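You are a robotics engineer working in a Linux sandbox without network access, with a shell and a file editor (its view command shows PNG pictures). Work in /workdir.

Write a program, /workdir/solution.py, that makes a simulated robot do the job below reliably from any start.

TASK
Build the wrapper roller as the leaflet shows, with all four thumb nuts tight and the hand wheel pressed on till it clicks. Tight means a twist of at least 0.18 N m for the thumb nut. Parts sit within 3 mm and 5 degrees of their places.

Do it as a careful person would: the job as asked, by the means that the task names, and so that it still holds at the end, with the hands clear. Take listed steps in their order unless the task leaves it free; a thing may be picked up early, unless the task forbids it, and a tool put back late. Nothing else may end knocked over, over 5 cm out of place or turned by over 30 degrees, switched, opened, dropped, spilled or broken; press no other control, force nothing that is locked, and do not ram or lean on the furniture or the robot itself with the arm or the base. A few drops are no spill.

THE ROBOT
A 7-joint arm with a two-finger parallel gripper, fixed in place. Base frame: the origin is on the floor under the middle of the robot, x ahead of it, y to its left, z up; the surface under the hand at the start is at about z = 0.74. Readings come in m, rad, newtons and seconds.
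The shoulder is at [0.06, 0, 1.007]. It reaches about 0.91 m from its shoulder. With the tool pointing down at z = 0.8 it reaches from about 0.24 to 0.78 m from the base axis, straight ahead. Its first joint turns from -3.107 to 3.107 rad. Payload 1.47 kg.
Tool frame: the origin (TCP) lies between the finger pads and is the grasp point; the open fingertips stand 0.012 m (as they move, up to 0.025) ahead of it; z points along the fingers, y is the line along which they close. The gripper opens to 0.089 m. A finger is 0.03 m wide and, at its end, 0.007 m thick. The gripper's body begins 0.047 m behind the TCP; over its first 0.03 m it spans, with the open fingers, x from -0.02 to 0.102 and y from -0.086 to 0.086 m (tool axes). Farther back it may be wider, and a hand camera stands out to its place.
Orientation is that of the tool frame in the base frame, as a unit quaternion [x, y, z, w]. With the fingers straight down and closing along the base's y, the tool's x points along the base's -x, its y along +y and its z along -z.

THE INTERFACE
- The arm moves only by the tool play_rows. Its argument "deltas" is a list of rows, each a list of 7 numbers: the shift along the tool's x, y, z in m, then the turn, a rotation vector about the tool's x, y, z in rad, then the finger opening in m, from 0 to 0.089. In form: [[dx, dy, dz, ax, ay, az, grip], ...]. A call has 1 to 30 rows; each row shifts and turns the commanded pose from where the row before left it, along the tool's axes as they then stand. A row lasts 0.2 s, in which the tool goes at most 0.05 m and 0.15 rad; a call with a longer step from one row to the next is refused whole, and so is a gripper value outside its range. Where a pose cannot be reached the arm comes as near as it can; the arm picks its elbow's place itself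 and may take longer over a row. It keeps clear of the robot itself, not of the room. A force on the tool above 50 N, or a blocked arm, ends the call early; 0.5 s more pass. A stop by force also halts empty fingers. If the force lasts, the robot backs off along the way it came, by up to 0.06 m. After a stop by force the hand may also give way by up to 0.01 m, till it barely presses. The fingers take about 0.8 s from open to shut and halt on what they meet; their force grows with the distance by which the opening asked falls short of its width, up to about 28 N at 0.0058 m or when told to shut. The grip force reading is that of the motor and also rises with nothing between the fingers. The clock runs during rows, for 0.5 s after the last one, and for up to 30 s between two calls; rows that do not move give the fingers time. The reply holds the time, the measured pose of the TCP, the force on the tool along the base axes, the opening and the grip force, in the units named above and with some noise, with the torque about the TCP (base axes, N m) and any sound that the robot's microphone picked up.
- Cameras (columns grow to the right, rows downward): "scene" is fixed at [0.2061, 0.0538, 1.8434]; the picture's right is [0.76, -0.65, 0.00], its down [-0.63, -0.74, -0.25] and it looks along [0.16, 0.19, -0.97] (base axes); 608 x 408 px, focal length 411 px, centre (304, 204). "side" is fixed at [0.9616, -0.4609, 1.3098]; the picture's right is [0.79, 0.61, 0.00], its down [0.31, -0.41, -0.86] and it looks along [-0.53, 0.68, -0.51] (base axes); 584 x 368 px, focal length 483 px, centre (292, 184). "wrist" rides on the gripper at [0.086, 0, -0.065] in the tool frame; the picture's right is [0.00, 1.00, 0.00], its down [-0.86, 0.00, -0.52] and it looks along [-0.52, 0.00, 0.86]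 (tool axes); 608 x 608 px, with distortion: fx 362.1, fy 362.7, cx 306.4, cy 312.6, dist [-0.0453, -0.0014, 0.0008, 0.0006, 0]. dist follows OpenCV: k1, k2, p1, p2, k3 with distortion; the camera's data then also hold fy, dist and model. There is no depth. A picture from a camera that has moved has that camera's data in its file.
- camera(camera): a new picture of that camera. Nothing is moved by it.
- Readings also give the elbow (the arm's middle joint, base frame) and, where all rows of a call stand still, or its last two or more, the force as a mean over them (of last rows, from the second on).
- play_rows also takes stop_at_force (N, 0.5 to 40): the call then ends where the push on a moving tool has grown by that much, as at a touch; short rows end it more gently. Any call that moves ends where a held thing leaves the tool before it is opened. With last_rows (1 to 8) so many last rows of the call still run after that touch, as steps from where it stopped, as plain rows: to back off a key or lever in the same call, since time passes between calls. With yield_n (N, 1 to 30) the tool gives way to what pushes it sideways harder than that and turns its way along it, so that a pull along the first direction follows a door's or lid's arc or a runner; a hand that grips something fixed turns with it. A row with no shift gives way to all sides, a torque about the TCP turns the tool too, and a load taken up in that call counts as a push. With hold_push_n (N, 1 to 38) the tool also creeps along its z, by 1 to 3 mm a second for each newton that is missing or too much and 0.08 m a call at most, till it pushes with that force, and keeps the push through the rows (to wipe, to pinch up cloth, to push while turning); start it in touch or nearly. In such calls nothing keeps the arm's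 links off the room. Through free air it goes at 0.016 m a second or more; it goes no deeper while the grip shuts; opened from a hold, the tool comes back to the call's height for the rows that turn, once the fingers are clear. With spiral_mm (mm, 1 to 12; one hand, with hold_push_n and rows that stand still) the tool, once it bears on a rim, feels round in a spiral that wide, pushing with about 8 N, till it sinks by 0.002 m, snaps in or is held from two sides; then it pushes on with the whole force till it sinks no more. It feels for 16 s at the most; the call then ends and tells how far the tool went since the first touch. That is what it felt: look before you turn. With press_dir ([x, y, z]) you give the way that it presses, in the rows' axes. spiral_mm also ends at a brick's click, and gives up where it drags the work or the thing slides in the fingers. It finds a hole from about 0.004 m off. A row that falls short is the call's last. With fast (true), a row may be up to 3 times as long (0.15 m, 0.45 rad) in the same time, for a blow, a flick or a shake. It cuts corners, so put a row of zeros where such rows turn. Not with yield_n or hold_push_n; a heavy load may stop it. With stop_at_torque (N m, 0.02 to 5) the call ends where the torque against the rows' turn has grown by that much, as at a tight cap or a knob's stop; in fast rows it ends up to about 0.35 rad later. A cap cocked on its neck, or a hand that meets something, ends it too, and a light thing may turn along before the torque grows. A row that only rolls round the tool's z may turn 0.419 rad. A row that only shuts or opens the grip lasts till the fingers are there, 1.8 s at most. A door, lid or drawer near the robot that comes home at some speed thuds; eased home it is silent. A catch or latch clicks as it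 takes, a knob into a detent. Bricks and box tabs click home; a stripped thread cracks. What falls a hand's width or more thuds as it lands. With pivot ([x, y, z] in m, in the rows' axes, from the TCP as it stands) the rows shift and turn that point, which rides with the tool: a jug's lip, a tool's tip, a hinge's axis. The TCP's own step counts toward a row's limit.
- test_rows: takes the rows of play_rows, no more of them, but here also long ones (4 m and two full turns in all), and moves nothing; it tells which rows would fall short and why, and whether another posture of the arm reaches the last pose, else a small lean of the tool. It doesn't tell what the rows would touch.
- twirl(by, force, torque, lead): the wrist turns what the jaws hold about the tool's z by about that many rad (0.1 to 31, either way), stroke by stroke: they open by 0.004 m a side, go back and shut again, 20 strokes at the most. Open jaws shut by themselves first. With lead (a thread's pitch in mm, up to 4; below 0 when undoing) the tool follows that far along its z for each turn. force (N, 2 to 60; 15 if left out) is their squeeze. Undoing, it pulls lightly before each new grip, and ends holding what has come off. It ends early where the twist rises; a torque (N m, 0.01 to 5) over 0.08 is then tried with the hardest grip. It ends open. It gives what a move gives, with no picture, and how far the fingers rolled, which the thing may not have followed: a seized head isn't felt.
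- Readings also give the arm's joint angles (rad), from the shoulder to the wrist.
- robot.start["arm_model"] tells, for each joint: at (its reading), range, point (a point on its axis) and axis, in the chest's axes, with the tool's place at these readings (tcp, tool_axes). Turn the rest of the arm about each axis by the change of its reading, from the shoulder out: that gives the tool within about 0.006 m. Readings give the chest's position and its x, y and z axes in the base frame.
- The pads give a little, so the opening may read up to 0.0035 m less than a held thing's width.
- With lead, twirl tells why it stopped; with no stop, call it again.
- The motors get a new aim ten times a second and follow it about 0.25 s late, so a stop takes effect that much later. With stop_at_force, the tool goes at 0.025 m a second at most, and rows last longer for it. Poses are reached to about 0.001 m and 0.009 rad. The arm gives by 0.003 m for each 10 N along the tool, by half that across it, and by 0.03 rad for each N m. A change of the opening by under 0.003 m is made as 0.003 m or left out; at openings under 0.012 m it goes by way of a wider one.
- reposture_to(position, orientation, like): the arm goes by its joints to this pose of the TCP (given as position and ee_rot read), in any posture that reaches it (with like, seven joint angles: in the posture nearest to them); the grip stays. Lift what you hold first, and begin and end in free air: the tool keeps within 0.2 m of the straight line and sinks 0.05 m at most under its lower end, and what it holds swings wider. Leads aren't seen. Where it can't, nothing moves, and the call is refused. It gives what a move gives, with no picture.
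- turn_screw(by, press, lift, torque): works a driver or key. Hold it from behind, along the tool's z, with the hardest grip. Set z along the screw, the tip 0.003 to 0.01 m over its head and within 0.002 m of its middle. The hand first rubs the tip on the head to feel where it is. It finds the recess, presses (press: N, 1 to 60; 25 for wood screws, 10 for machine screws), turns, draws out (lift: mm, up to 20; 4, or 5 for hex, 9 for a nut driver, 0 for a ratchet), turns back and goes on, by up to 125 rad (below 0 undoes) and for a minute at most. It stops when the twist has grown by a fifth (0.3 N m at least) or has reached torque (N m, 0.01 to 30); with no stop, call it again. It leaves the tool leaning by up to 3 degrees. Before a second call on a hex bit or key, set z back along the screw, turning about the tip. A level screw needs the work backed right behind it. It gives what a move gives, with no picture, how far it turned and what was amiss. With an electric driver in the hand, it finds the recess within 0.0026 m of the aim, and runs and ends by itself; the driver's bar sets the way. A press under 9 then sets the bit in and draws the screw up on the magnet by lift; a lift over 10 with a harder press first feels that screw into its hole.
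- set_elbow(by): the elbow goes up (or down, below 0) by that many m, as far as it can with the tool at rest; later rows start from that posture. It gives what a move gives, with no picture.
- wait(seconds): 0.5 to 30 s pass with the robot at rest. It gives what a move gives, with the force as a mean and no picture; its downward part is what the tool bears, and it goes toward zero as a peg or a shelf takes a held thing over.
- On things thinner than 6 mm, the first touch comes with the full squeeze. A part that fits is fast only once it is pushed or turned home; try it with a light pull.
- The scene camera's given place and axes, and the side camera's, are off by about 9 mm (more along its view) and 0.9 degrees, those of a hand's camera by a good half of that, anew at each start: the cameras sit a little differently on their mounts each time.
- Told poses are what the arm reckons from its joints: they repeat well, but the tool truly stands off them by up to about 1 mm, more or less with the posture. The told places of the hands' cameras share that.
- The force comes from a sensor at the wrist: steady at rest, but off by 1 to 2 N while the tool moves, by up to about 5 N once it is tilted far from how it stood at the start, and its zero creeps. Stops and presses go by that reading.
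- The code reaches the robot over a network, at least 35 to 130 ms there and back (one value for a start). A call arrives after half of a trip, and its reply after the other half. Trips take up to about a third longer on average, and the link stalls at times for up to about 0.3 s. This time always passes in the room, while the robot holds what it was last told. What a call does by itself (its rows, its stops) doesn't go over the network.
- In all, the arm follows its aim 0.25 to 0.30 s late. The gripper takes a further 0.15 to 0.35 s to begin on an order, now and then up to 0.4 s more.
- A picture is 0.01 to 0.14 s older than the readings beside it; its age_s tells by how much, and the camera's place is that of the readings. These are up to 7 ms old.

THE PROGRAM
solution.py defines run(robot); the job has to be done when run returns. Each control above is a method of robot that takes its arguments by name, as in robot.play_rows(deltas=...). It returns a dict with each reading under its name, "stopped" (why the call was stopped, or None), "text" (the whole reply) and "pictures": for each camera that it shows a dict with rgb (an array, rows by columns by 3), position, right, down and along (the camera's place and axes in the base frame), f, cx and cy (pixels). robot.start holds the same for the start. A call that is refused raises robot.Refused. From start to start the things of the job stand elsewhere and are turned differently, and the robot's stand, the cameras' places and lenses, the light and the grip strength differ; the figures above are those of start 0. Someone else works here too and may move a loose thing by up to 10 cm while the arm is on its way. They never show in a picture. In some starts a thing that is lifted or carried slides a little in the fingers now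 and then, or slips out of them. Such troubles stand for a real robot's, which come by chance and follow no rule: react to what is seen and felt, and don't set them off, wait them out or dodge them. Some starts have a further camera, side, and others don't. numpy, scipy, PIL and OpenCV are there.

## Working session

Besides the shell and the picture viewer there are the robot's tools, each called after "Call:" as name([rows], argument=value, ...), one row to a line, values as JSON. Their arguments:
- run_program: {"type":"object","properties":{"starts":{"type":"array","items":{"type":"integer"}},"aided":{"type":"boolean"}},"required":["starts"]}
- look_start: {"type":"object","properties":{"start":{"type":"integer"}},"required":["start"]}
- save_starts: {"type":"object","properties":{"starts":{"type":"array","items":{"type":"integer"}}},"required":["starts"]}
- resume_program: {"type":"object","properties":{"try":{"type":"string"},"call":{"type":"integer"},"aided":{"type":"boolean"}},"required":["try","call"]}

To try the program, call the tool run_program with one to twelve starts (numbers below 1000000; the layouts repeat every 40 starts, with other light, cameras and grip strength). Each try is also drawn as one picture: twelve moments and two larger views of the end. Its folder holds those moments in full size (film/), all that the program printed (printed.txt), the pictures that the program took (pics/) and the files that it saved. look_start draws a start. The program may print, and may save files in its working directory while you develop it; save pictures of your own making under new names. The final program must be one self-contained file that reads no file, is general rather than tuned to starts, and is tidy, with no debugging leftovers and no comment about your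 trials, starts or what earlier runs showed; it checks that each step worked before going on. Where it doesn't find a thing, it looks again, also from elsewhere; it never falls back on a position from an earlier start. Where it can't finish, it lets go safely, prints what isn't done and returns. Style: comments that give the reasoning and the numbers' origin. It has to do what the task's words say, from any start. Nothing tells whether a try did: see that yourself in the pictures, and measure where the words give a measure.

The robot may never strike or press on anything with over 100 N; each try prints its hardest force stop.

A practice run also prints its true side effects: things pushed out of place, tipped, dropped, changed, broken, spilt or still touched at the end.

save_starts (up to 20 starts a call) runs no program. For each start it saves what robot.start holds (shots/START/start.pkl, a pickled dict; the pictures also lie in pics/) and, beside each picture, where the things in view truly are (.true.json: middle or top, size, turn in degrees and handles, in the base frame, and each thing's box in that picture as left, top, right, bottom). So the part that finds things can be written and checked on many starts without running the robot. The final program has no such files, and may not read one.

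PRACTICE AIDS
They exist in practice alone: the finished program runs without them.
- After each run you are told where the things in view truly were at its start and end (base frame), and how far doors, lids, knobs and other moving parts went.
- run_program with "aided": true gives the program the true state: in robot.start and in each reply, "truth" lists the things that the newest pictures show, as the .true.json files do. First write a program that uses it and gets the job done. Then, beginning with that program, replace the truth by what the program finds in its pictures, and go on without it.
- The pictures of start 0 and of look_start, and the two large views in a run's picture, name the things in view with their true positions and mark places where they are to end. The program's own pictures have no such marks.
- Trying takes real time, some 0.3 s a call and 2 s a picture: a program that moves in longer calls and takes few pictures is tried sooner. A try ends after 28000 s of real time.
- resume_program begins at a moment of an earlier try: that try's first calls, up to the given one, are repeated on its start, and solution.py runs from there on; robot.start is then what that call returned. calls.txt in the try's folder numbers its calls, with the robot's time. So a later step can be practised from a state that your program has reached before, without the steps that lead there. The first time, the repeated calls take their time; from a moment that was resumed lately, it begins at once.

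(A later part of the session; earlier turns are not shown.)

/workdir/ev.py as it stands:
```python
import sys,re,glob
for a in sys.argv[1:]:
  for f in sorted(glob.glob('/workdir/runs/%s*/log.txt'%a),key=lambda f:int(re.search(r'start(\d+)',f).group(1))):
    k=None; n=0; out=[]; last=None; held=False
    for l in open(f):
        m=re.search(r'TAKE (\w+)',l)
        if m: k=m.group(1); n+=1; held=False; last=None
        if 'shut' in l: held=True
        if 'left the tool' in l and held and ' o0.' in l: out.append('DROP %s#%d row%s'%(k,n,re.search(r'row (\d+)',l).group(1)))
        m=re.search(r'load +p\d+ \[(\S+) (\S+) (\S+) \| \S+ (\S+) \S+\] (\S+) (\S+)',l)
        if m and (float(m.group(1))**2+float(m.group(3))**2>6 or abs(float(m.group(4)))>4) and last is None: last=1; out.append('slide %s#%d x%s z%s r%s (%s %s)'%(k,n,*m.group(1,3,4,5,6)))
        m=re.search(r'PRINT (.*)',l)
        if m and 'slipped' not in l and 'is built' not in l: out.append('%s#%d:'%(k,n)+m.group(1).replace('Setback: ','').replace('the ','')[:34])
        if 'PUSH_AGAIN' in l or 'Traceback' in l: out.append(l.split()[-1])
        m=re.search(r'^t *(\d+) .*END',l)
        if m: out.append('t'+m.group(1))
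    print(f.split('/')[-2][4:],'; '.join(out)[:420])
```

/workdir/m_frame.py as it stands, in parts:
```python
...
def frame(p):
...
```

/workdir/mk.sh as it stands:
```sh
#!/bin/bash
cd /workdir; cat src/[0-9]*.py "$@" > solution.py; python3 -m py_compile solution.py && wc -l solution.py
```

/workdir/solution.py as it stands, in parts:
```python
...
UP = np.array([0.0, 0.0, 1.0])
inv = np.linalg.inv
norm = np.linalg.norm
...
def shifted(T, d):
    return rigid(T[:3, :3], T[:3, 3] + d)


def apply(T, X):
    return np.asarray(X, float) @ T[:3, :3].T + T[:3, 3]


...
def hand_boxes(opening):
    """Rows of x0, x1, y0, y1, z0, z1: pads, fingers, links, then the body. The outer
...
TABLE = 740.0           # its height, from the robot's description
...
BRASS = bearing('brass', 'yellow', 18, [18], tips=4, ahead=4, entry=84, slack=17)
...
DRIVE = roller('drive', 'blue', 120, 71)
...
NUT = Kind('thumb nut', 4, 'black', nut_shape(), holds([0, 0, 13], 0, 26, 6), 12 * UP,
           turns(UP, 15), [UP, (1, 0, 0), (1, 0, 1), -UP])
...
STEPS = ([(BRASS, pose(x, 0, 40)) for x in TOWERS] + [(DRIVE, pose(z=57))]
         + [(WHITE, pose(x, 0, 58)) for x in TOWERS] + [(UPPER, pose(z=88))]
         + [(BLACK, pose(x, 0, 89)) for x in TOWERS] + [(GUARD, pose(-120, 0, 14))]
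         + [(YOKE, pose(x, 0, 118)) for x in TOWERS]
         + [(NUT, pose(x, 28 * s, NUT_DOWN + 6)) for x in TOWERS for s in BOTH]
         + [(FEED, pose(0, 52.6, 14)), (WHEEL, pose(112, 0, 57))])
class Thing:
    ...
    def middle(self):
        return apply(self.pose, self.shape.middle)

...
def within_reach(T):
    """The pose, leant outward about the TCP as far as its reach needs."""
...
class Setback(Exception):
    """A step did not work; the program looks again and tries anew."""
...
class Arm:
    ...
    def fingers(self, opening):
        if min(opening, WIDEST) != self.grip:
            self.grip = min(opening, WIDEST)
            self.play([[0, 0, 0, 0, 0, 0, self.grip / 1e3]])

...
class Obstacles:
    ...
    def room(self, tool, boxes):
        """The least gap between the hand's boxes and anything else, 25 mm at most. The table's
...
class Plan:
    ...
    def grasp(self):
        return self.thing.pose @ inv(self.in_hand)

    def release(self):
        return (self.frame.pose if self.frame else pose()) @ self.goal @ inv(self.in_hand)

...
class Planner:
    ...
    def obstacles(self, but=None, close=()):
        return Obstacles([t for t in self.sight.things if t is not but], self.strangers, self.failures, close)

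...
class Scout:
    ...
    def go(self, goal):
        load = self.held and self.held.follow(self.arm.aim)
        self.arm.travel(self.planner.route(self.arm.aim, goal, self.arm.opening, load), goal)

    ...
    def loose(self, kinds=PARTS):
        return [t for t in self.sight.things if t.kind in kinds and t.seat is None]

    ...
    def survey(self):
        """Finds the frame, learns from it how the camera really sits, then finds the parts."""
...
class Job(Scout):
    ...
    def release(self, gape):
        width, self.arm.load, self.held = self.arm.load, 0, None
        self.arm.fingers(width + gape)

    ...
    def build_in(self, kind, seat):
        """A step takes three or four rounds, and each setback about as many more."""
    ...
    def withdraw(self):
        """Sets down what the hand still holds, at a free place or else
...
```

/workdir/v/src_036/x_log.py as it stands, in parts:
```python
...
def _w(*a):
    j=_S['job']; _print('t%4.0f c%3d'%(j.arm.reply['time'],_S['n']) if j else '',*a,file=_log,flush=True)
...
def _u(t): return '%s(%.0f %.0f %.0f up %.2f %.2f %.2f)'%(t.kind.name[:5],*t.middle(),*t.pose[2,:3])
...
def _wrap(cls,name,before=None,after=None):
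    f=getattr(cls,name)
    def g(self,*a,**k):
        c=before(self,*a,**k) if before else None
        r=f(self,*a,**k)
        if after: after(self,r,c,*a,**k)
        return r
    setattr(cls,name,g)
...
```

```bash
cd /workdir && cat src/x_drop.py src/x_tight.py; python ev.py 035 | cut -c1-300
```

```text
# practice only: lets chosen parts fall once in mid carry, to exercise the recovery
_D=dict(left=None,todo=[],rng=None)
_DROP=[DRIVE,UPPER,GUARD,YOKE,YOKE,NUT,NUT,FEED,WHEEL]
class _Dropper:
    def __init__(s,r): s.r=r; s.start=r.start; s.Refused=r.Refused
    def __getattr__(s,n):
        def g(**k):
            j=_S['job']
            if n=='camera' and _D['left'] is not None and j.held: _D['left']=0
            if n=='play_rows' and _D['left'] is not None and j.held and j.arm.load:
                rows=k['deltas']
                if len(rows)>_D['left']:
                    m=_D['left']; _D['left']=None
                    s.r.play_rows(deltas=rows[:m]+[[0]*6+[min(.089,(j.arm.load+8)/1e3)]]*3)
                    r=dict(s.r.play_rows(deltas=[[0]*7])); r['stopped']='in row 99: the held thing left the tool'; r['text']+='\nstopped in row 99: the held thing left the tool'
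                    return r
                _D['left']-=len(rows)
            return getattr(s.r,n)(**k)
        return g
def _arm(s,r,c,p):
    if _D['todo']: _D['todo']=[]; _D['left']=int(_D['rng'].integers(2,16))
_wrap(Job,'grip',after=_arm)
def _run(robot):
    job=Job(robot); job.survey(); nuts=0
    for kind,seat in STEPS:
        nuts+=kind is NUT
        if kind is NUT and nuts>2: continue
        _D['todo']=[kind] if kind in _DROP else []; _w('STEP',kind.name)
        try: job.build_in(kind,seat)
        except Unfinished as e:
            print('FAILED',kind.name,e); job.withdraw(); job.held=job.placed=job.lost_at=None
            if kind in (DRIVE,): break
    job.withdraw()
_run2=run
def run(robot):
    global print
    print=lambda *a:(_w('PRINT',*a),a[0]=='FAILED' and _print(*a))
    _D['rng']=np.random.default_rng(int(np.array(robot.start['pictures']['wrist']['rgb']).sum())); _run2(_Dropper(robot))

# practice only: lets chosen parts fall on or beside the frame, to exercise the recovery
_D=dict(todo=False,rng=None)
_reach=reach_to_nuts
def reach_to_nuts(F): return _reach(F)-25
_insert=Job.insert
def _ins(s,plan):
    if not _D['todo']: return _insert(s,plan)
    _D['todo']=False; rng=_D['rng']; around=s.planner.obstacles(plan.thing); boxes=hand_boxes(round(plan.hold.width)+8)
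    x,y=[(rng.uniform(-45,45),rng.uniform(-48,-30)),(rng.uniform(-30,30),rng.uniform(28,55)),(rng.uniform(-110,110),-72),(rng.uniform(-110,110),88),(132,rng.uniform(-40,50)),(-150,rng.uniform(-40,50))][rng.integers(6)]
    T=plan.release(); part=T@plan.in_hand; T=shifted(T,apply(s.frame.pose,[x,y,40])-apply(part,plan.thing.shape.middle))
    while min(around.room(shifted(T,z*UP),boxes) for z in (0,15,30))<10: T=shifted(T,5*UP)
    T=within_reach(T); s.go(T); _w('INJECT at %.0f %.0f z%.0f'%(x,y,T[2,3]-TABLE)); w=s.arm.load; s.arm.load=0; s.arm.fingers(w+8); raise Setback('injected')
Job.insert=_ins
_wrap(Planner,'rescue',after=lambda s,r,c,t:_w('RESCUE',_u(t),np.round(apply(inv(_S['job'].frame.pose),t.middle())),r and ('w%.0f'%r.hold.width,r.grasp()[:3,2].round(2),r.way_out.round())))
def _run(robot):
    job=Job(robot); job.survey()
    for kind,seat in STEPS[:12]:
        _D['todo']=kind in (BRASS,WHITE,BLACK,YOKE,NUT) and (kind is not BRASS or seat[0,3]>0); _w('STEP',kind.name)
        if kind is GUARD: continue
        if kind is NUT: Job.tighten=lambda s,n:setattr(n,'tight',True)
        try: job.build_in(kind,seat)
        except Unfinished as e:
            print('FAILED',kind.name,e); job.withdraw(); job.held=job.placed=job.lost_at=None
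            if kind in (BRASS,WHITE,DRIVE,UPPER): break
            for t in job.loose([kind]):
                if norm(t.middle()-job.frame.middle())<130: t.seat=inv(job.frame.pose)@t.pose
    job.withdraw()
_run2=run
def run(robot):
    global print
    print=lambda *a:(_w('PRINT',*a),a[0]=='FAILED' and _print(*a))
    _D['rng']=np.random.default_rng(int(np.array(robot.start['pictures']['wrist']['rgb']).sum())); _run2(robot)
start137 brass#4:injected; white#8:injected; white#11:injected; DROP white#12 row1; black#15:injected; black#19:injected; yoke#22:injected; yoke#25:injected; yoke#25:yoke was not at its place; yoke#25:yoke was not at its place; last):; t2825
start160 brass#2:injected; brass#2:brass bearing was not at its place; white#6:injected; white#10:injected; white#10:white bearing was not at its place; black#14:injected; black#16:injected; yoke#21:injected; yoke#24:injected; yoke#24:yoke was not at its place; thumb#32:FAILED yoke no yoke can be ta
start161 brass#3:injected; white#7:injected; white#11:injected; white#11:FAILED white bearing no white bear; t1321
start164 brass#2:injected; white#6:injected; white#9:injected; black#13:injected; black#17:injected; yoke#20:injected; yoke#22:a move was stopped: stopped in row; yoke#23:injected; thumb#26:injected; t2696
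start169 brass#4:injected; white#8:injected; white#12:injected; black#17:injected; black#20:injected; yoke#22:injected; yoke#23:FAILED yoke there is no place for ; thumb#24:injected; t2576
start172 brass#2:injected; white#6:fingers missed white bearing; white#7:injected; white#10:injected; black#14:injected; black#17:injected; yoke#20:injected; gear#22:FAILED yoke no yoke can be taken; thumb#23:injected; t2558
start173 brass#1:fingers missed brass bearing; brass#3:injected; white#7:injected; white#10:injected; white#10:white bearing was not at its place; black#13:injected; black#15:injected; yoke#18:injected; DROP yoke#22 row7; thumb#24:injected; t2718
start176 brass#2:injected; white#5:injected; white#7:injected; black#11:injected; black#13:black bearing was not at its place; black#14:injected; yoke#18:injected; yoke#18:yoke was not at its place; yoke#18:yoke was not at its place; yoke#18:yoke was not at its place; yoke#18:yoke was not at its pla
```

```bash
cd /workdir && cat > src/x_mix.py <<'E'

# practice only: lets chosen parts fall, in mid carry or beside the frame, to exercise the recovery
_D=dict(left=None,mid=False,tight=False,rng=None)
class _Dropper:
    def __init__(s,r): s.r=r; s.start=r.start; s.Refused=r.Refused
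    def __getattr__(s,n):
        def g(**k):
            j=_S['job']
            if n=='camera' and _D['left'] is not None and j.held: _D['left']=0
            if n=='play_rows' and _D['left'] is not None and j.held and j.arm.load:
                rows=k['deltas']
                if len(rows)>_D['left']:
                    m=_D['left']; _D['left']=None
                    s.r.play_rows(deltas=rows[:m]+[[0]*6+[min(.089,(j.arm.load+8)/1e3)]]*3)
                    r=dict(s.r.play_rows(deltas=[[0]*7])); r['stopped']='in row 99: the held thing left the tool'; r['text']+='\nstopped in row 99: the held thing left the tool'
                    return r
                _D['left']-=len(rows)
            return getattr(s.r,n)(**k)
        return g
def _arm(s,r,c,p):
    if _D['mid']: _D['mid']=False; _D['left']=int(_D['rng'].integers(2,16))
_wrap(Job,'grip',after=_arm)
_insert=Job.insert
def _ins(s,plan):
    if not _D['tight']: return _insert(s,plan)
    _D['tight']=False; rng=_D['rng']; around=s.planner.obstacles(plan.thing); boxes=hand_boxes(round(plan.hold.width)+8)
    x,y=[(rng.uniform(-45,45),rng.uniform(-48,-30)),(rng.uniform(-30,30),rng.uniform(28,55)),(rng.uniform(-110,110),-66),(rng.uniform(-110,110),82),(126,rng.uniform(-40,50)),(-145,rng.uniform(-40,50))][rng.integers(6)]
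    T=plan.release(); part=T@plan.in_hand; T=shifted(T,apply(s.frame.pose,[x,y,40])-apply(part,plan.thing.shape.middle))
    while min(around.room(shifted(T,z*UP),boxes) for z in (0,15,30))<10: T=shifted(T,5*UP)
    T=within_reach(T); s.go(T); _w('INJECT at %.0f %.0f z%.0f'%(x,y,T[2,3]-TABLE)); w=s.arm.load; s.arm.load=0; s.arm.fingers(w+8); raise Setback('injected')
Job.insert=_ins
_wrap(Planner,'rescue',after=lambda s,r,c,t:_w('RESCUE',_u(t),np.round(apply(inv(_S['job'].frame.pose),t.middle())),r and ('w%.0f'%r.hold.width,r.grasp()[:3,2].round(2),r.way_out.round())))
def _run(robot):
    job=Job(robot); job.survey(); rng=_D['rng']
    tight={int(rng.choice([3,4,6,7])),int(rng.choice([9,10]))}; mid={int(rng.choice([2,5,8])),15,16}
    for i,(kind,seat) in enumerate(STEPS):
        if i in (12,13,14): continue
        _D['tight'],_D['mid']=i in tight,i in mid; _w('STEP',kind.name)
        if kind is NUT: Job.tighten=lambda s,n:setattr(n,'tight',True)
        try: job.build_in(kind,seat)
        except Unfinished as e:
            print('FAILED',kind.name,e); job.withdraw(); job.held=job.placed=job.lost_at=None
            if kind in (BRASS,DRIVE): break
            for t in job.loose([kind]):
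                if norm(t.middle()-job.frame.middle())<130: t.seat=inv(job.frame.pose)@t.pose
    job.withdraw()
_run2=run
def run(robot):
    global print
    print=lambda *a:(_w('PRINT',*a),a[0]=='FAILED' and _print(*a))
    _D['rng']=np.random.default_rng(int(np.array(robot.start['pictures']['wrist']['rgb']).sum())); _run2(_Dropper(robot))
E
./mk.sh; cp solution.py v/clean_038.py; ./mk.sh src/x_log.py src/x_mix.py
```

```text
2020 solution.py
2142 solution.py
```

Call:
run_program(starts=[243,247,250,253,256,260,263,264])

```text
start 243: the program ran to its end; ended at 2944 s after 1565 calls; force stops 0; side effects: none; picture: runs/038_start243/film.png
truly, at the start (base frame, m): red roller frame middle [0.473, 0.331, 0.809], turned -45.0 degrees; brass bearing middle [0.307, 0.233, 0.749], turned 34.0 degrees; brass bearing middle [0.128, 0.418, 0.749], turned -97.0 degrees; white bearing middle [-0.002, 0.5, 0.755], turned -133.0 degrees; white bearing middle [0.189, 0.297, 0.755], turned -134.0 degrees; black bearing middle [0.269, 0.187, 0.754], turned -161.0 degrees; black bearing middle [0.159, 0.374, 0.754], turned 130.0 degrees; drive roller middle [0.24, 0.469, 0.761], turned -54.0 degrees; upper roller middle [0.283, 0.513, 0.761], turned -54.0 degrees; steel yoke middle [0.081, 0.563, 0.75], turned 126.0 degrees; steel yoke middle [0.458, 0.16, 0.75], turned -45.0 degrees; feed table middle [0.653, 0.177, 0.777], turned 115.0 degrees; teal gear guard middle [0.52, 0.116, 0.79], turned -157.0 degrees; thumb nut middle [0.535, 0.412, 0.749], turned -75.0 degrees; thumb nut middle [0.422, 0.022, 0.749], turned 9.0 degrees; thumb nut middle [0.227, 0.369, 0.749], turned -9.0 degrees
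truly, at the end (base frame, m): red roller frame middle [0.473, 0.331, 0.809], turned -45.0 degrees; brass bearing middle [0.534, 0.258, 0.789], turned -45.0 degrees; brass bearing middle [0.414, 0.379, 0.789], turned -45.0 degrees; white bearing middle [0.534, 0.258, 0.813], turned -45.0 degrees; white bearing middle [0.414, 0.379, 0.813], turned 135.0 degrees; black bearing middle [0.534, 0.258, 0.843], turned 134.0 degrees; black bearing middle [0.413, 0.379, 0.843], turned 135.0 degrees; drive roller middle [0.478, 0.314, 0.797], turned 45.0 degrees; upper roller middle [0.471, 0.322, 0.828], turned -135.0 degrees; steel yoke middle [0.534, 0.259, 0.868], turned 135.0 degrees; steel yoke middle [0.415, 0.379, 0.868], turned 135.0 degrees; feed table middle [0.4, 0.121, 0.762], turned -5.0 degrees; teal gear guard middle [0.394, 0.398, 0.804], turned -45.0 degrees; thumb nut middle [0.394, 0.359, 0.881], turned 61.0 degrees; thumb nut middle [0.517, 0.015, 0.749], turned 22.0 degrees; thumb nut middle [0.227, 0.369, 0.749], turned -9.0 degrees
FAILED feed table no feed table can be taken

start 247: the program ran to its end; ended at 3079 s after 1558 calls; force stops 0; side effects: none; picture: runs/038_start247/film.png
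truly, at the start (base frame, m): red roller frame middle [0.508, 0.296, 0.809], turned -45.0 degrees; brass bearing middle [0.189, 0.296, 0.749], turned -19.0 degrees; brass bearing middle [0.334, 0.288, 0.749], turned -46.0 degrees; white bearing middle [0.28, 0.301, 0.755], turned -61.0 degrees; white bearing middle [0.161, 0.401, 0.755], turned 101.0 degrees; black bearing middle [0.084, 0.492, 0.754], turned 71.0 degrees; black bearing middle [0.262, 0.44, 0.754], turned -160.0 degrees; drive roller middle [0.329, 0.515, 0.761], turned -34.0 degrees; upper roller middle [0.354, 0.571, 0.761], turned -34.0 degrees; steel yoke middle [0.041, 0.432, 0.75], turned 80.0 degrees; steel yoke middle [0.668, 0.281, 0.75], turned -123.0 degrees; feed table middle [0.52, 0.076, 0.777], turned -135.0 degrees; teal gear guard middle [0.471, 0.167, 0.79], turned -111.0 degrees; thumb nut middle [0.27, 0.222, 0.749], turned 75.0 degrees; thumb nut middle [0.559, -0.019, 0.749], turned -123.0 degrees; thumb nut middle [0.402, 0.121, 0.749], turned -142.0 degrees
truly, at the end (base frame, m): red roller frame middle [0.509, 0.296, 0.809], turned -45.0 degrees; brass bearing middle [0.449, 0.343, 0.789], turned -45.0 degrees; brass bearing middle [0.57, 0.224, 0.789], turned -45.0 degrees; white bearing middle [0.57, 0.223, 0.813], turned 135.0 degrees; white bearing middle [0.449, 0.343, 0.813], turned 135.0 degrees; black bearing middle [0.57, 0.223, 0.843], turned 135.0 degrees; black bearing middle [0.449, 0.343, 0.843], turned 135.0 degrees; drive roller middle [0.514, 0.279, 0.797], turned 45.0 degrees; upper roller middle [0.508, 0.285, 0.828], turned 21.0 degrees; steel yoke middle [0.598, 0.094, 0.749], turned 23.0 degrees; steel yoke middle [0.449, 0.343, 0.868], turned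 -45.0 degrees; feed table middle [0.546, 0.32, 0.791], turned 135.0 degrees; teal gear guard middle [0.43, 0.363, 0.804], turned -45.0 degrees; thumb nut middle [0.27, 0.222, 0.749], turned 75.0 degrees; thumb nut middle [0.559, -0.019, 0.749], turned -123.0 degrees; thumb nut middle [0.43, 0.323, 0.881], turned -119.0 degrees
FAILED yoke no yoke can be taken

start 250: the program ran to its end; ended at 2574 s after 1388 calls; force stops 0; side effects: none; picture: runs/038_start250/film.png
truly, at the start (base frame, m): red roller frame middle [0.62, 0.294, 0.809], turned 134.0 degrees; brass bearing middle [0.183, 0.488, 0.749], turned -120.0 degrees; brass bearing middle [0.264, 0.483, 0.749], turned -82.0 degrees; white bearing middle [0.39, 0.325, 0.755], turned -119.0 degrees; white bearing middle [0.519, 0.417, 0.755], turned -68.0 degrees; black bearing middle [0.472, 0.135, 0.754], turned -90.0 degrees; black bearing middle [0.329, 0.444, 0.754], turned -20.0 degrees; drive roller middle [0.385, 0.494, 0.761], turned -43.0 degrees; upper roller middle [0.417, 0.546, 0.761], turned -43.0 degrees; steel yoke middle [0.575, 0.141, 0.75], turned -37.0 degrees; steel yoke middle [0.348, 0.364, 0.75], turned -40.0 degrees; feed table middle [0.849, 0.098, 0.777], turned -167.0 degrees; teal gear guard middle [0.648, 0.073, 0.79], turned -157.0 degrees; thumb nut middle [0.776, 0.167, 0.749], turned -10.0 degrees; thumb nut middle [0.679, 0.122, 0.749], turned 107.0 degrees; thumb nut middle [0.564, 0.025, 0.749], turned 177.0 degrees
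truly, at the end (base frame, m): red roller frame middle [0.62, 0.293, 0.809], turned 134.0 degrees; brass bearing middle [0.56, 0.368, 0.789], turned -46.0 degrees; brass bearing middle [0.679, 0.246, 0.789], turned -46.0 degrees; white bearing middle [0.679, 0.246, 0.813], turned -46.0 degrees; white bearing middle [0.56, 0.368, 0.813], turned -46.0 degrees; black bearing middle [0.56, 0.368, 0.843], turned -46.0 degrees; black bearing middle [0.679, 0.245, 0.843], turned -46.0 degrees; drive roller middle [0.615, 0.311, 0.797], turned -135.0 degrees; upper roller middle [0.621, 0.305, 0.828], turned 44.0 degrees; steel yoke middle [0.56, 0.368, 0.868], turned -46.0 degrees; steel yoke middle [0.678, 0.245, 0.868], turned -46.0 degrees; feed table middle [0.582, 0.27, 0.791], turned 134.0 degrees; teal gear guard middle [0.698, 0.226, 0.804], turned 134.0 degrees; thumb nut middle [0.776, 0.167, 0.749], turned -10.0 degrees; thumb nut middle [0.679, 0.122, 0.749], turned 107.0 degrees; thumb nut middle [0.564, 0.025, 0.749], turned 177.0 degrees

start 253: the program ran to its end; ended at 4041 s after 1978 calls; force stops 0; side effects: none; picture: runs/038_start253/film.png
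truly, at the start (base frame, m): red roller frame middle [0.623, 0.273, 0.809], turned -46.0 degrees; brass bearing middle [0.303, 0.475, 0.749], turned 159.0 degrees; brass bearing middle [0.39, 0.363, 0.749], turned 151.0 degrees; white bearing middle [0.221, 0.327, 0.755], turned 57.0 degrees; white bearing middle [0.475, 0.198, 0.755], turned 101.0 degrees; black bearing middle [0.33, 0.316, 0.754], turned -99.0 degrees; black bearing middle [0.204, 0.414, 0.754], turned 171.0 degrees; drive roller middle [0.417, 0.489, 0.761], turned -40.0 degrees; upper roller middle [0.448, 0.542, 0.761], turned -40.0 degrees; steel yoke middle [0.629, 0.11, 0.75], turned -117.0 degrees; steel yoke middle [0.538, 0.091, 0.75], turned -5.0 degrees; feed table middle [0.766, 0.022, 0.777], turned -68.0 degrees; teal gear guard middle [0.803, 0.152, 0.79], turned 104.0 degrees; thumb nut middle [0.716, -0.084, 0.749], turned 1.0 degrees; thumb nut middle [0.489, 0.267, 0.749], turned 40.0 degrees; thumb nut middle [0.693, 0.121, 0.749], turned 67.0 degrees
truly, at the end (base frame, m): red roller frame middle [0.622, 0.272, 0.809], turned -46.0 degrees; brass bearing middle [0.564, 0.321, 0.789], turned 134.0 degrees; brass bearing middle [0.682, 0.198, 0.789], turned 134.0 degrees; white bearing middle [0.682, 0.198, 0.813], turned -46.0 degrees; white bearing middle [0.564, 0.32, 0.813], turned 134.0 degrees; black bearing middle [0.564, 0.321, 0.843], turned -46.0 degrees; black bearing middle [0.682, 0.198, 0.843], turned 134.0 degrees; drive roller middle [0.627, 0.255, 0.797], turned 45.0 degrees; upper roller middle [0.621, 0.261, 0.828], turned 0.0 degrees; steel yoke middle [0.564, 0.321, 0.868], turned -46.0 degrees; steel yoke middle [0.651, 0.293, 0.769], turned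 70.0 degrees; feed table middle [0.661, 0.296, 0.791], turned -46.0 degrees; teal gear guard middle [0.544, 0.341, 0.804], turned -46.0 degrees; thumb nut middle [0.716, -0.084, 0.749], turned 1.0 degrees; thumb nut middle [0.544, 0.301, 0.881], turned -154.0 degrees; thumb nut middle [0.693, 0.121, 0.749], turned 67.0 degrees
FAILED yoke no yoke was found

start 256: the program ran to its end; ended at 5729 s after 2897 calls; force stops 0; side effects: roller wheel on the floor; picture: runs/038_start256/film.png
truly, at the start (base frame, m): red roller frame middle [0.531, -0.155, 0.809], turned -94.0 degrees; brass bearing middle [0.322, -0.048, 0.749], turned -151.0 degrees; brass bearing middle [0.402, 0.095, 0.749], turned -171.0 degrees; white bearing middle [0.395, 0.165, 0.755], turned -106.0 degrees; white bearing middle [0.388, 0.0, 0.755], turned -175.0 degrees; black bearing middle [0.328, -0.295, 0.754], turned -8.0 degrees; black bearing middle [0.726, 0.081, 0.754], turned 6.0 degrees; drive roller middle [0.488, 0.132, 0.761], turned -90.0 degrees; upper roller middle [0.548, 0.144, 0.761], turned -90.0 degrees; steel yoke middle [0.371, -0.121, 0.75], turned -1.0 degrees; steel yoke middle [0.327, 0.039, 0.75], turned 1.0 degrees; feed table middle [0.552, -0.432, 0.777], turned 115.0 degrees; teal gear guard middle [0.358, -0.382, 0.79], turned 8.0 degrees; thumb nut middle [0.304, -0.442, 0.749], turned 43.0 degrees; thumb nut middle [0.375, -0.211, 0.749], turned -17.0 degrees; thumb nut middle [0.449, -0.338, 0.749], turned -91.0 degrees
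truly, at the end (base frame, m): red roller frame middle [0.531, -0.155, 0.809], turned -95.0 degrees; brass bearing middle [0.529, -0.08, 0.789], turned -95.0 degrees; brass bearing middle [0.515, -0.249, 0.789], turned 85.0 degrees; white bearing middle [0.528, -0.079, 0.813], turned -94.0 degrees; white bearing middle [0.515, -0.249, 0.813], turned 85.0 degrees; black bearing middle [0.528, -0.079, 0.843], turned 85.0 degrees; black bearing middle [0.515, -0.249, 0.843], turned -95.0 degrees; drive roller middle [0.521, -0.171, 0.797], turned -5.0 degrees; upper roller middle [0.522, -0.16, 0.828], turned -178.0 degrees; steel yoke middle [0.516, -0.249, 0.868], turned 85.0 degrees; steel yoke middle [0.529, -0.08, 0.868], turned -95.0 degrees; feed table middle [0.573, -0.168, 0.791], turned 85.0 degrees; teal gear guard middle [0.531, -0.051, 0.804], turned -95.0 degrees; thumb nut middle [0.304, -0.442, 0.749], turned 43.0 degrees; thumb nut middle [0.375, -0.211, 0.749], turned -17.0 degrees; thumb nut middle [0.5, -0.077, 0.881], turned -21.0 degrees
FAILED hand wheel no hand wheel was found

start 260: the program ran to its end; ended at 3126 s after 1686 calls; force stops 0; side effects: none; picture: runs/038_start260/film.png
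truly, at the start (base frame, m): red roller frame middle [0.593, 0.317, 0.809], turned -52.0 degrees; brass bearing middle [0.273, 0.369, 0.749], turned 139.0 degrees; brass bearing middle [0.31, 0.606, 0.749], turned 148.0 degrees; white bearing middle [0.269, 0.292, 0.755], turned 106.0 degrees; white bearing middle [0.486, 0.22, 0.755], turned -165.0 degrees; black bearing middle [0.352, 0.301, 0.754], turned -4.0 degrees; black bearing middle [0.248, 0.463, 0.754], turned 15.0 degrees; drive roller middle [0.369, 0.465, 0.761], turned -45.0 degrees; upper roller middle [0.404, 0.515, 0.761], turned -45.0 degrees; steel yoke middle [0.396, 0.206, 0.75], turned -27.0 degrees; steel yoke middle [0.499, 0.14, 0.75], turned 146.0 degrees; feed table middle [0.777, 0.15, 0.777], turned 101.0 degrees; teal gear guard middle [0.553, 0.051, 0.79], turned 158.0 degrees; thumb nut middle [0.308, 0.414, 0.749], turned -63.0 degrees; thumb nut middle [0.404, 0.136, 0.749], turned 98.0 degrees; thumb nut middle [0.333, 0.36, 0.749], turned 99.0 degrees
truly, at the end (base frame, m): red roller frame middle [0.593, 0.317, 0.809], turned -52.0 degrees; brass bearing middle [0.54, 0.371, 0.789], turned 128.0 degrees; brass bearing middle [0.644, 0.237, 0.789], turned -52.0 degrees; white bearing middle [0.54, 0.371, 0.813], turned 128.0 degrees; white bearing middle [0.644, 0.237, 0.813], turned 128.0 degrees; black bearing middle [0.54, 0.371, 0.843], turned -52.0 degrees; black bearing middle [0.645, 0.237, 0.843], turned -53.0 degrees; drive roller middle [0.596, 0.299, 0.797], turned 44.0 degrees; upper roller middle [0.591, 0.307, 0.828], turned 38.0 degrees; steel yoke middle [0.645, 0.237, 0.868], turned 128.0 degrees; steel yoke middle [0.541, 0.371, 0.868], turned 128.0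 degrees; feed table middle [0.465, 0.12, 0.762], turned -163.0 degrees; teal gear guard middle [0.523, 0.394, 0.804], turned -52.0 degrees; thumb nut middle [0.308, 0.414, 0.749], turned -63.0 degrees; thumb nut middle [0.518, 0.354, 0.881], turned 121.0 degrees; thumb nut middle [0.368, 0.328, 0.749], turned 93.0 degrees
FAILED feed table no feed table can be taken

start 263: the program ran to its end; ended at 3694 s after 1827 calls; force stops 0; side effects: none; picture: runs/038_start263/film.png
truly, at the start (base frame, m): red roller frame middle [0.53, 0.048, 0.809], turned 84.0 degrees; brass bearing middle [0.377, 0.384, 0.749], turned -128.0 degrees; brass bearing middle [0.307, 0.137, 0.749], turned 70.0 degrees; white bearing middle [0.317, 0.374, 0.755], turned -77.0 degrees; white bearing middle [0.389, 0.263, 0.755], turned 121.0 degrees; black bearing middle [0.29, 0.307, 0.754], turned -124.0 degrees; black bearing middle [0.403, 0.323, 0.754], turned -136.0 degrees; drive roller middle [0.5, 0.312, 0.761], turned -73.0 degrees; upper roller middle [0.554, 0.34, 0.761], turned -73.0 degrees; steel yoke middle [0.389, 0.122, 0.75], turned 168.0 degrees; steel yoke middle [0.587, -0.146, 0.75], turned -105.0 degrees; feed table middle [0.548, -0.277, 0.777], turned 71.0 degrees; teal gear guard middle [0.336, -0.153, 0.79], turned -116.0 degrees; thumb nut middle [0.337, -0.017, 0.749], turned -173.0 degrees; thumb nut middle [0.292, 0.225, 0.749], turned 29.0 degrees; thumb nut middle [0.29, -0.033, 0.749], turned 1.0 degrees
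truly, at the end (base frame, m): red roller frame middle [0.529, 0.048, 0.809], turned 83.0 degrees; brass bearing middle [0.529, -0.028, 0.789], turned 83.0 degrees; brass bearing middle [0.549, 0.141, 0.789], turned 83.0 degrees; white bearing middle [0.549, 0.141, 0.813], turned -97.0 degrees; white bearing middle [0.529, -0.028, 0.813], turned 83.0 degrees; black bearing middle [0.549, 0.141, 0.843], turned -97.0 degrees; black bearing middle [0.529, -0.028, 0.843], turned 83.0 degrees; drive roller middle [0.539, 0.062, 0.797], turned -8.0 degrees; upper roller middle [0.539, 0.053, 0.828], turned 173.0 degrees; steel yoke middle [0.549, 0.14, 0.868], turned 83.0 degrees; steel yoke middle [0.528, -0.028, 0.868], turned 84.0 degrees; feed table middle [0.487, 0.063, 0.791], turned -97.0 degrees; teal gear guard middle [0.525, -0.056, 0.804], turned 84.0 degrees; thumb nut middle [0.556, -0.031, 0.881], turned -173.0 degrees; thumb nut middle [0.292, 0.225, 0.749], turned 29.0 degrees; thumb nut middle [0.29, -0.033, 0.749], turned 1.0 degrees

start 264: the program ran to its end; ended at 1946 s after 1120 calls; force stops 0; side effects: none; picture: runs/038_start264/film.png
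truly, at the start (base frame, m): red roller frame middle [0.591, 0.412, 0.809], turned -36.0 degrees; brass bearing middle [0.194, 0.537, 0.749], turned 177.0 degrees; brass bearing middle [0.158, 0.59, 0.749], turned 16.0 degrees; white bearing middle [0.323, 0.455, 0.755], turned 180.0 degrees; white bearing middle [0.324, 0.374, 0.755], turned -18.0 degrees; black bearing middle [0.434, 0.686, 0.754], turned 66.0 degrees; black bearing middle [0.112, 0.554, 0.754], turned -180.0 degrees; drive roller middle [0.344, 0.572, 0.761], turned -47.0 degrees; upper roller middle [0.38, 0.621, 0.761], turned -47.0 degrees; steel yoke middle [0.389, 0.421, 0.75], turned 108.0 degrees; steel yoke middle [0.647, 0.002, 0.75], turned 55.0 degrees; feed table middle [0.824, 0.256, 0.777], turned -42.0 degrees; teal gear guard middle [0.461, 0.346, 0.79], turned -159.0 degrees; thumb nut middle [0.448, 0.173, 0.749], turned -138.0 degrees; thumb nut middle [0.371, 0.243, 0.749], turned 45.0 degrees; thumb nut middle [0.452, 0.266, 0.749], turned -91.0 degrees
truly, at the end (base frame, m): red roller frame middle [0.574, 0.39, 0.809], turned -36.0 degrees; brass bearing middle [0.646, 0.327, 0.789], turned 144.0 degrees; brass bearing middle [0.508, 0.427, 0.789], turned -36.0 degrees; white bearing middle [0.646, 0.327, 0.813], turned 144.0 degrees; white bearing middle [0.508, 0.427, 0.813], turned -36.0 degrees; black bearing middle [0.646, 0.327, 0.843], turned -36.0 degrees; black bearing middle [0.508, 0.427, 0.843], turned 144.0 degrees; drive roller middle [0.582, 0.374, 0.797], turned 54.0 degrees; upper roller middle [0.574, 0.38, 0.828], turned -126.0 degrees; steel yoke middle [0.508, 0.426, 0.868], turned -36.0 degrees; steel yoke middle [0.647, 0.328, 0.868], turned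 -36.0 degrees; feed table middle [0.607, 0.42, 0.791], turned -36.0 degrees; teal gear guard middle [0.485, 0.443, 0.804], turned -36.0 degrees; thumb nut middle [0.448, 0.173, 0.749], turned -138.0 degrees; thumb nut middle [0.371, 0.243, 0.749], turned 45.0 degrees; thumb nut middle [0.492, 0.404, 0.881], turned -74.0 degrees
```

```bash
cd /workdir && ./mk.sh && for s in 243 260; do echo == $s; sed -n '/STEP feed/,/STEP hand/p' runs/038_start$s/log.txt | grep -v "frame p\|load  p\|aim\|short\|TOUCH\|SET_DOWN" | cut -c1-170; done; echo == 247; sed -n '/STEP gear/,/STEP thumb/p' runs/038_start247/log.txt | grep -v "frame p\|load  p\|aim\|short\|TOUCH\|SET_DOWN" | cut -c1-170 | tail -32; grep -h END runs/038*/log.txt
```

```text
2020 solution.py
== 243
t1747 c955 STEP feed table
t1747 c955 TAKE feed (654 177 778 up 0.00 -0.00 1.00) final hold w52 c0.0 lean 0
t1769 c971     shut [226.4, 26.5, 73.5] F[0.3, -0.4, -0.2] T[0.04, 0.04, 0.02] o52.0 q7 1.4 
t1770 c973     stop [64.6, 54.7, 235.1] F[0.4, -0.3, -0.2] T[0.02, 0.06, 0.02] o0.0 q7 1.4 stopped in row 99: the held thing left the tool
t1776 c973 PRINT Setback: a part slipped out of the fingers
t1776 c973 LOSE feed (558 312 939 up 0.00 0.00 1.00) p129 0.66 
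t1803 c993 STOCK p133 gone [] unsure ['feed (629 335 763 up -0.00 0.98 0.18)']
t1868 c1017 EXAMINE p138 feed (629 335 763 up -0.00 0.98 0.18) 0.72 
t1868 c1017 TAKE feed (629 335 763 up -0.00 0.98 0.18) RELAY hold w24 c9.4 lean 0
t1917 c1033     shut [144.4, 116.2, 38.2] F[0.1, -0.1, -0.0] T[0.02, 0.02, 0.01] o23.9 q7 2.7 
t1969 c1066 EXAMINE p145 feed (608 135 763 up -0.00 0.98 0.18) 0.74 
t1969 c1066 TAKE feed (608 135 763 up -0.00 0.98 0.18) RELAY hold w24 c9.8 lean 8
t2014 c1077     shut [178.2, -37.0, 34.5] F[0.4, -0.0, -0.2] T[-0.03, 0.1, 0.04] o23.9 q7 2.3 
t2072 c1116 EXAMINE p152 feed (501 112 763 up -0.00 0.98 0.18) 0.71 
t2072 c1116 TAKE feed (501 112 763 up -0.00 0.98 0.18) RELAY hold w24 c9.8 lean 8
t2128 c1133     shut [206.5, -113.4, 28.7] F[0.1, -0.4, 0.6] T[0.04, -0.01, 0.02] o23.7 q7 -1.0 
t2178 c1166 EXAMINE p159 feed (450 149 762 up -0.00 0.98 0.18) 0.71 
t2178 c1166 TAKE feed (450 149 762 up -0.00 0.98 0.18) RELAY hold w58 c7.6 lean 10
t2226 c1178     shut [125.3, -125.0, 38.1] F[0.4, 0.1, -0.1] T[-0.04, 0.06, 0.04] o58.0 q7 -0.1 
t2270 c1209 EXAMINE p166 feed (520 90 763 up -0.00 0.98 0.18) 0.73 
t2270 c1209 TAKE feed (520 90 763 up -0.00 0.98 0.18) RELAY hold w24 c9.8 lean 8
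t2320 c1219     shut [224.3, -99.7, 34.0] F[-0.6, -0.3, 0.4] T[-0.05, -0.05, 0.02] o23.7 q7 -1.3 
t2368 c1253 EXAMINE p173 feed (473 142 767 up -0.08 0.97 0.22) 0.73 
t2368 c1253 TAKE feed (473 142 767 up -0.08 0.97 0.22) RELAY hold w24 c9.8 lean 9
t2425 c1270     shut [145.9, -89.3, 41.9] F[-0.6, 0.1, 1.1] T[-0.01, -0.08, 0.02] o23.9 q7 -1.3 
t2488 c1307 EXAMINE p180 feed (401 121 763 up 0.00 0.98 0.18) 0.73 
t2488 c1307 TAKE thumb(423 23 749 up -0.00 -0.00 1.00) RELAY hold w26 c0.0 lean 0
t2541 c1324     shut [170.6, -246.3, 31.7] F[0.1, -0.2, -0.3] T[0.0, 0.01, 0.03] o26.5 q7 0.1 
t2551 c1332 TAKE thumb(518 15 748 up -0.00 -0.00 1.00) RELAY hold w26 c0.0 lean 0
t2570 c1348     shut [242.7, -184.7, 32.0] F[0.0, -0.0, 0.1] T[-0.03, 0.0, 0.03] o26.5 q7 -0.1 
t2580 c1356 TAKE thumb(405 250 749 up -0.00 -0.00 1.00) RELAY hold w26 c0.0 lean 0
t2602 c1373     shut [-2.5, -95.7, 31.4] F[0.2, -0.1, -0.0] T[-0.02, 0.02, 0.04] o26.9 q7 2.8 
t2620 c1384 TAKE thumb(369 238 749 up -0.00 0.00 1.00) RELAY hold w26 c0.0 lean 0
t2633 c1394     shut [-19.0, -127.9, 32.3] F[0.4, 0.1, -0.2] T[-0.04, 0.06, 0.03] o26.9 q7 -0.1 
t2643 c1402 PRINT FAILED feed table no feed table can be taken
t2644 c1403 STEP hand wheel
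== 260
t1876 c1058 STEP feed table
t1876 c1058 TAKE feed (779 148 777 up 0.00 -0.00 1.00) RELAY hold w3 c6.7 lean 6
t1898 c1074     shut [177.2, 78.9, 90.8] F[0.0, 1.1, -1.3] T[-0.13, -0.0, 0.06] o2.6 q7 0.1 
t1899 c1076     stop [53.3, -110.7, 235.5] F[0.1, 0.7, -1.2] T[-0.11, 0.02, 0.03] o0.0 q7 0.1 stopped in row 99: the held thing left the tool
t1904 c1076 PRINT Setback: a part slipped out of the fingers
t1904 c1076 LOSE feed (562 130 923 up -0.01 -0.00 1.00) p142 0.85 
t1927 c1094 STOCK p146 gone [] unsure ['hand (674 57 772 up 0.00 -0.00 1.00)', 'feed (489 150 762 up 0.00 0.98 0.18)']
t1990 c1116 EXAMINE p151 feed (489 151 763 up 0.00 0.98 0.18) 0.77 
t1990 c1116 TAKE feed (489 151 763 up 0.00 0.98 0.18) RELAY hold w58 c7.6 lean 10
t2047 c1133     shut [35.0, -155.9, 37.4] F[-0.1, 1.1, -1.3] T[-0.21, -0.03, 0.07] o58.1 q7 -1.5 
t2102 c1170 EXAMINE p158 feed (505 164 763 up -0.00 0.98 0.18) 0.71 
t2102 c1170 TAKE feed (505 164 763 up -0.00 0.98 0.18) RELAY hold w24 c9.8 lean 8
t2158 c1188     shut [90.5, -129.7, 33.4] F[-0.5, 0.8, -1.4] T[-0.19, -0.05, 0.02] o24.1 q7 -1.0 
t2218 c1224 EXAMINE p165 feed (454 119 762 up 0.00 0.98 0.18) 0.69 
t2218 c1224 TAKE feed (454 119 762 up 0.00 0.98 0.18) RELAY hold w24 c9.8 lean 8
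t2268 c1240     shut [16.8, -246.4, 29.0] F[0.3, 1.3, -1.3] T[-0.16, 0.06, 0.03] o23.8 q7 1.8 
t2327 c1277 EXAMINE p172 feed (496 182 762 up -0.00 0.98 0.18) 0.71 
t2327 c1277 TAKE feed (496 182 762 up -0.00 0.98 0.18) RELAY hold w58 c7.5 lean 18
t2381 c1294     shut [37.6, -170.1, 36.9] F[0.6, 0.6, -1.3] T[-0.23, 0.21, 0.03] o58.1 q7 -0.1 
t2431 c1329 EXAMINE p179 feed (504 165 763 up -0.00 0.98 0.18) 0.71 
t2431 c1329 TAKE feed (504 165 763 up -0.00 0.98 0.18) RELAY hold w24 c9.8 lean 8
t2488 c1347     shut [89.3, -129.3, 33.2] F[1.0, 1.4, -1.4] T[-0.26, 0.11, -0.02] o23.8 q7 -1.0 
t2549 c1383 EXAMINE p186 feed (509 144 763 up 0.00 0.98 0.18) 0.69 
t2549 c1383 TAKE feed (509 144 763 up 0.00 0.98 0.18) RELAY hold w24 c9.8 lean 8
t2592 c1392     shut [37.9, -194.8, 33.8] F[0.5, 1.1, -1.1] T[-0.24, 0.14, 0.05] o23.8 q7 1.6 
t2644 c1425 EXAMINE p193 feed (467 120 762 up -0.00 0.98 0.18) 0.72 
t2644 c1425 TAKE thumb(404 367 749 up 0.00 -0.00 1.00) RELAY hold w26 c0.0 lean 0
t2698 c1442     shut [-169.2, -108.5, 32.0] F[0.4, 1.2, -1.1] T[-0.22, 0.07, 0.01] o26.4 q7 0.1 
t2708 c1450 TAKE thumb(454 277 751 up 0.71 0.00 0.71) RELAY hold w26 c3.3 lean 15
t2732 c1467     shut [-62.1, -136.9, 30.6] F[0.5, 1.1, -1.3] T[-0.16, 0.12, 0.04] o26.4 q7 2.1 
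t2752 c1478 TAKE thumb(443 268 748 up 0.00 0.00 1.00) RELAY hold w26 c0.0 lean 0
t2776 c1496     shut [-66.3, -138.7, 31.7] F[0.4, 1.0, -1.4] T[-0.18, 0.08, 0.0] o26.1 q7 0.3 
t2786 c1504 PRINT FAILED feed table no feed table can be taken
t2788 c1505 STEP hand wheel
== 247
t1929 c1024 STOCK p140 gone [] unsure ['yoke(482 258 763 up 1.00 0.00 -0.10)']
t1991 c1046 EXAMINE p145 yoke(469 261 762 up 1.00 -0.00 -0.07) 0.51 
t1991 c1046 RESCUE yoke(469 261 762 up 1.00 -0.00 -0.07) [-13. -45.  22.] ('w74', array([ 0.12,  0.12, -0.98]), array([ 0.,  0., 25.]))
t1991 c1046 TAKE yoke(469 261 762 up 1.00 -0.00 -0.07) RELAY hold w74 c9.6 lean 10
t2045 c1063     shut [-14.0, -56.5, 37.8] F[-1.1, -0.2, 1.5] T[-0.06, -0.05, -0.01] o0.0 q7 -0.3 
t2045 c1063 LOSE yoke(469 263 762 up 1.00 -0.00 -0.07) p146 0.58 
t2045 c1063 PRINT Setback: the fingers missed the yoke
t2072 c1084 STOCK p150 gone [] unsure ['yoke(467 272 763 up 1.00 -0.00 -0.10)']
t2138 c1107 EXAMINE p155 yoke(479 250 763 up 1.00 -0.00 -0.10) 0.54 
t2138 c1107 RESCUE yoke(479 250 763 up 1.00 -0.00 -0.10) [  2. -45.  23.] ('w74', array([ 0.12,  0.12, -0.98]), array([ 0.,  0., 25.]))
t2138 c1107 TAKE yoke(479 250 763 up 1.00 -0.00 -0.10) RELAY hold w74 c9.3 lean 10
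t2188 c1123     shut [1.8, -58.1, 38.5] F[-0.4, 0.2, -0.1] T[-0.04, -0.06, -0.01] o0.0 q7 2.8 
t2188 c1123 LOSE yoke(479 251 763 up 1.00 -0.00 -0.10) p156 0.44 
t2188 c1123 PRINT Setback: the fingers missed the yoke
t2221 c1146 STOCK p160 gone [] unsure ['yoke(476 264 763 up 1.00 0.00 -0.10)']
t2285 c1168 EXAMINE p165 yoke(488 242 763 up 1.00 -0.00 -0.10) 0.50 
t2285 c1168 RESCUE yoke(488 242 763 up 1.00 -0.00 -0.10) [ 14. -45.  22.] ('w74', array([ 0.,  0., -1.]), array([ 0.,  0., 25.]))
t2285 c1168 TAKE yoke(488 242 763 up 1.00 -0.00 -0.10) RELAY hold w74 c5.0 lean 0
t2329 c1177     shut [14.9, -59.3, 37.6] F[-1.6, -0.6, 8.5] T[-0.02, 0.04, 0.01] o0.0 q7 2.9 
t2329 c1177 LOSE yoke(490 242 763 up 1.00 -0.00 -0.10) p166 0.43 
t2329 c1177 PRINT Setback: the fingers missed the yoke
t2363 c1200 STOCK p170 gone [] unsure ['yoke(486 254 763 up 1.00 -0.00 -0.10)']
t2424 c1221 EXAMINE p175 yoke(514 278 778 up 0.75 0.05 0.65) 0.60 
t2424 c1221 RESCUE yoke(514 278 778 up 0.75 0.05 0.65) [ 7. -1. 38.] None
t2424 c1221 TAKE thumb(387 255 749 up -0.00 -0.00 1.00) RELAY hold w26 c0.0 lean 0
t2479 c1238     shut [-66.8, -106.0, 31.6] F[-0.1, 0.1, -0.4] T[-0.01, -0.01, 0.01] o26.3 q7 -0.9 
t2492 c1246 RESCUE yoke(514 278 778 up 0.75 0.05 0.65) [ 7. -1. 38.] None
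t2492 c1246 TAKE thumb(369 238 748 up 0.00 -0.00 1.00) RELAY hold w26 c0.0 lean 0
t2514 c1262     shut [-67.4, -131.3, 31.2] F[-0.1, 0.4, -0.4] T[-0.05, -0.02, -0.01] o26.9 q7 0.5 
t2525 c1270 RESCUE yoke(514 278 778 up 0.75 0.05 0.65) [ 7. -1. 38.] None
t2525 c1270 PRINT FAILED yoke no yoke can be taken
t2529 c1271 STEP thumb nut
t2944 c1561 END cpu 961
t3079 c1555 END cpu 1309
t2574 c1385 END cpu 698
t4041 c1974 END cpu 2668
t5729 c2868 END cpu 5328
t3126 c1682 END cpu 1088
t3694 c1824 END cpu 1381
t1946 c1117 END cpu 587
```

```bash
cd /workdir && echo == 253; sed -n '/STEP gear/,/STEP thumb/p' runs/038_start253/log.txt | grep -v "frame p\|load  p\|aim\|short\|TOUCH\|SET_DOWN" | cut -c1-170 | tail -22; echo == 256;  sed -n '/STEP hand/,$p' runs/038_start256/log.txt | grep -v "frame p\|load  p\|aim\|short\|TOUCH\|SET_DOWN" | cut -c1-150 | head -12; python ev.py 038 | grep -o "slide thumb[^;]*"
```

```text
== 253
t2812 c1387 EXAMINE p207 yoke(599 219 763 up 1.00 -0.00 -0.10) 0.50 
t2812 c1387 RESCUE yoke(599 219 763 up 1.00 -0.00 -0.10) [ 13. -45.  23.] ('w74', array([ 0.12,  0.12, -0.98]), array([ 0.,  0., 25.]))
t2812 c1387 TAKE yoke(599 219 763 up 1.00 -0.00 -0.10) RELAY hold w74 c10.0 lean 10
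t2862 c1404     shut [16.0, -64.3, 37.3] F[-0.5, -0.2, -0.3] T[0.02, -0.13, 0.05] o0.0 q7 2.6 
t2862 c1404 LOSE yoke(602 218 763 up 1.00 -0.00 -0.10) p208 0.43 
t2862 c1404 PRINT Setback: the fingers missed the yoke
t2898 c1428 STOCK p212 gone [] unsure []
t2992 c1480 STOCK p223 gone [] unsure ['yoke(599 219 763 up 1.00 -0.00 -0.10)']
t3053 c1502 EXAMINE p228 yoke(604 214 763 up 1.00 0.00 -0.10) 0.51 
t3053 c1502 TAKE yoke(604 214 763 up 1.00 0.00 -0.10) RELAY hold w73 c4.9 lean 7
t3098 c1512     shut [16.9, -56.7, 38.3] F[-1.6, -1.8, 5.5] T[0.04, -0.08, 0.05] o0.0 q7 2.6 
t3098 c1512 LOSE yoke(602 218 763 up 1.00 0.00 -0.10) p229 0.42 
t3098 c1512 PRINT Setback: the fingers missed the yoke
t3133 c1536 STOCK p233 gone [] unsure []
t3224 c1587 STOCK p244 gone [] unsure ['yoke(599 218 763 up 1.00 -0.00 -0.10)']
t3286 c1609 LOSE yoke(594 225 763 up -1.00 -0.00 -0.10) p249 0.47 
t3286 c1609 PRINT Setback: the yoke was not at its place
t3347 c1631 STOCK p253 gone [] unsure []
t3440 c1682 STOCK p264 gone [] unsure []
t3528 c1732 STOCK p275 gone [] unsure []
t3528 c1732 PRINT FAILED yoke no yoke was found
t3559 c1733 STEP thumb nut
== 256
t1711 c975 STEP hand wheel
t1711 c975 TAKE hand (393 -483 772 up 0.00 -0.00 1.00) final hold w56 c1.7 lean 6
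t1737 c992     shut [320.5, -106.3, 46.8] F[0.7, -0.5, 0.3] T[0.07, 0.11, 0.05] o55.6 q7 0.1 
t1738 c994     stop [320.5, -105.8, 94.9] F[0.4, -0.6, 0.2] T[0.09, 0.07, 0.04] o0.0 q7 0.1 stopped in row 99: the held thing left the tool
t1742 c994 PRINT Setback: a part slipped out of the fingers
t1742 c994 LOSE hand (393 -482 821 up 0.00 -0.00 1.00) p124 0.62 
t1770 c1016 STOCK p128 gone [] unsure []
t1865 c1068 STOCK p139 gone [] unsure []
t1954 c1117 STOCK p150 gone [] unsure ['hand (197 -100 847 up 0.33 0.16 0.93)']
t2017 c1139 LOSE hand (219 -130 753 up -0.82 0.00 0.57) p155 0.09 
t2017 c1139 PRINT Setback: the hand wheel was not at its place
t2081 c1159 STOCK p159 gone [] unsure []
```

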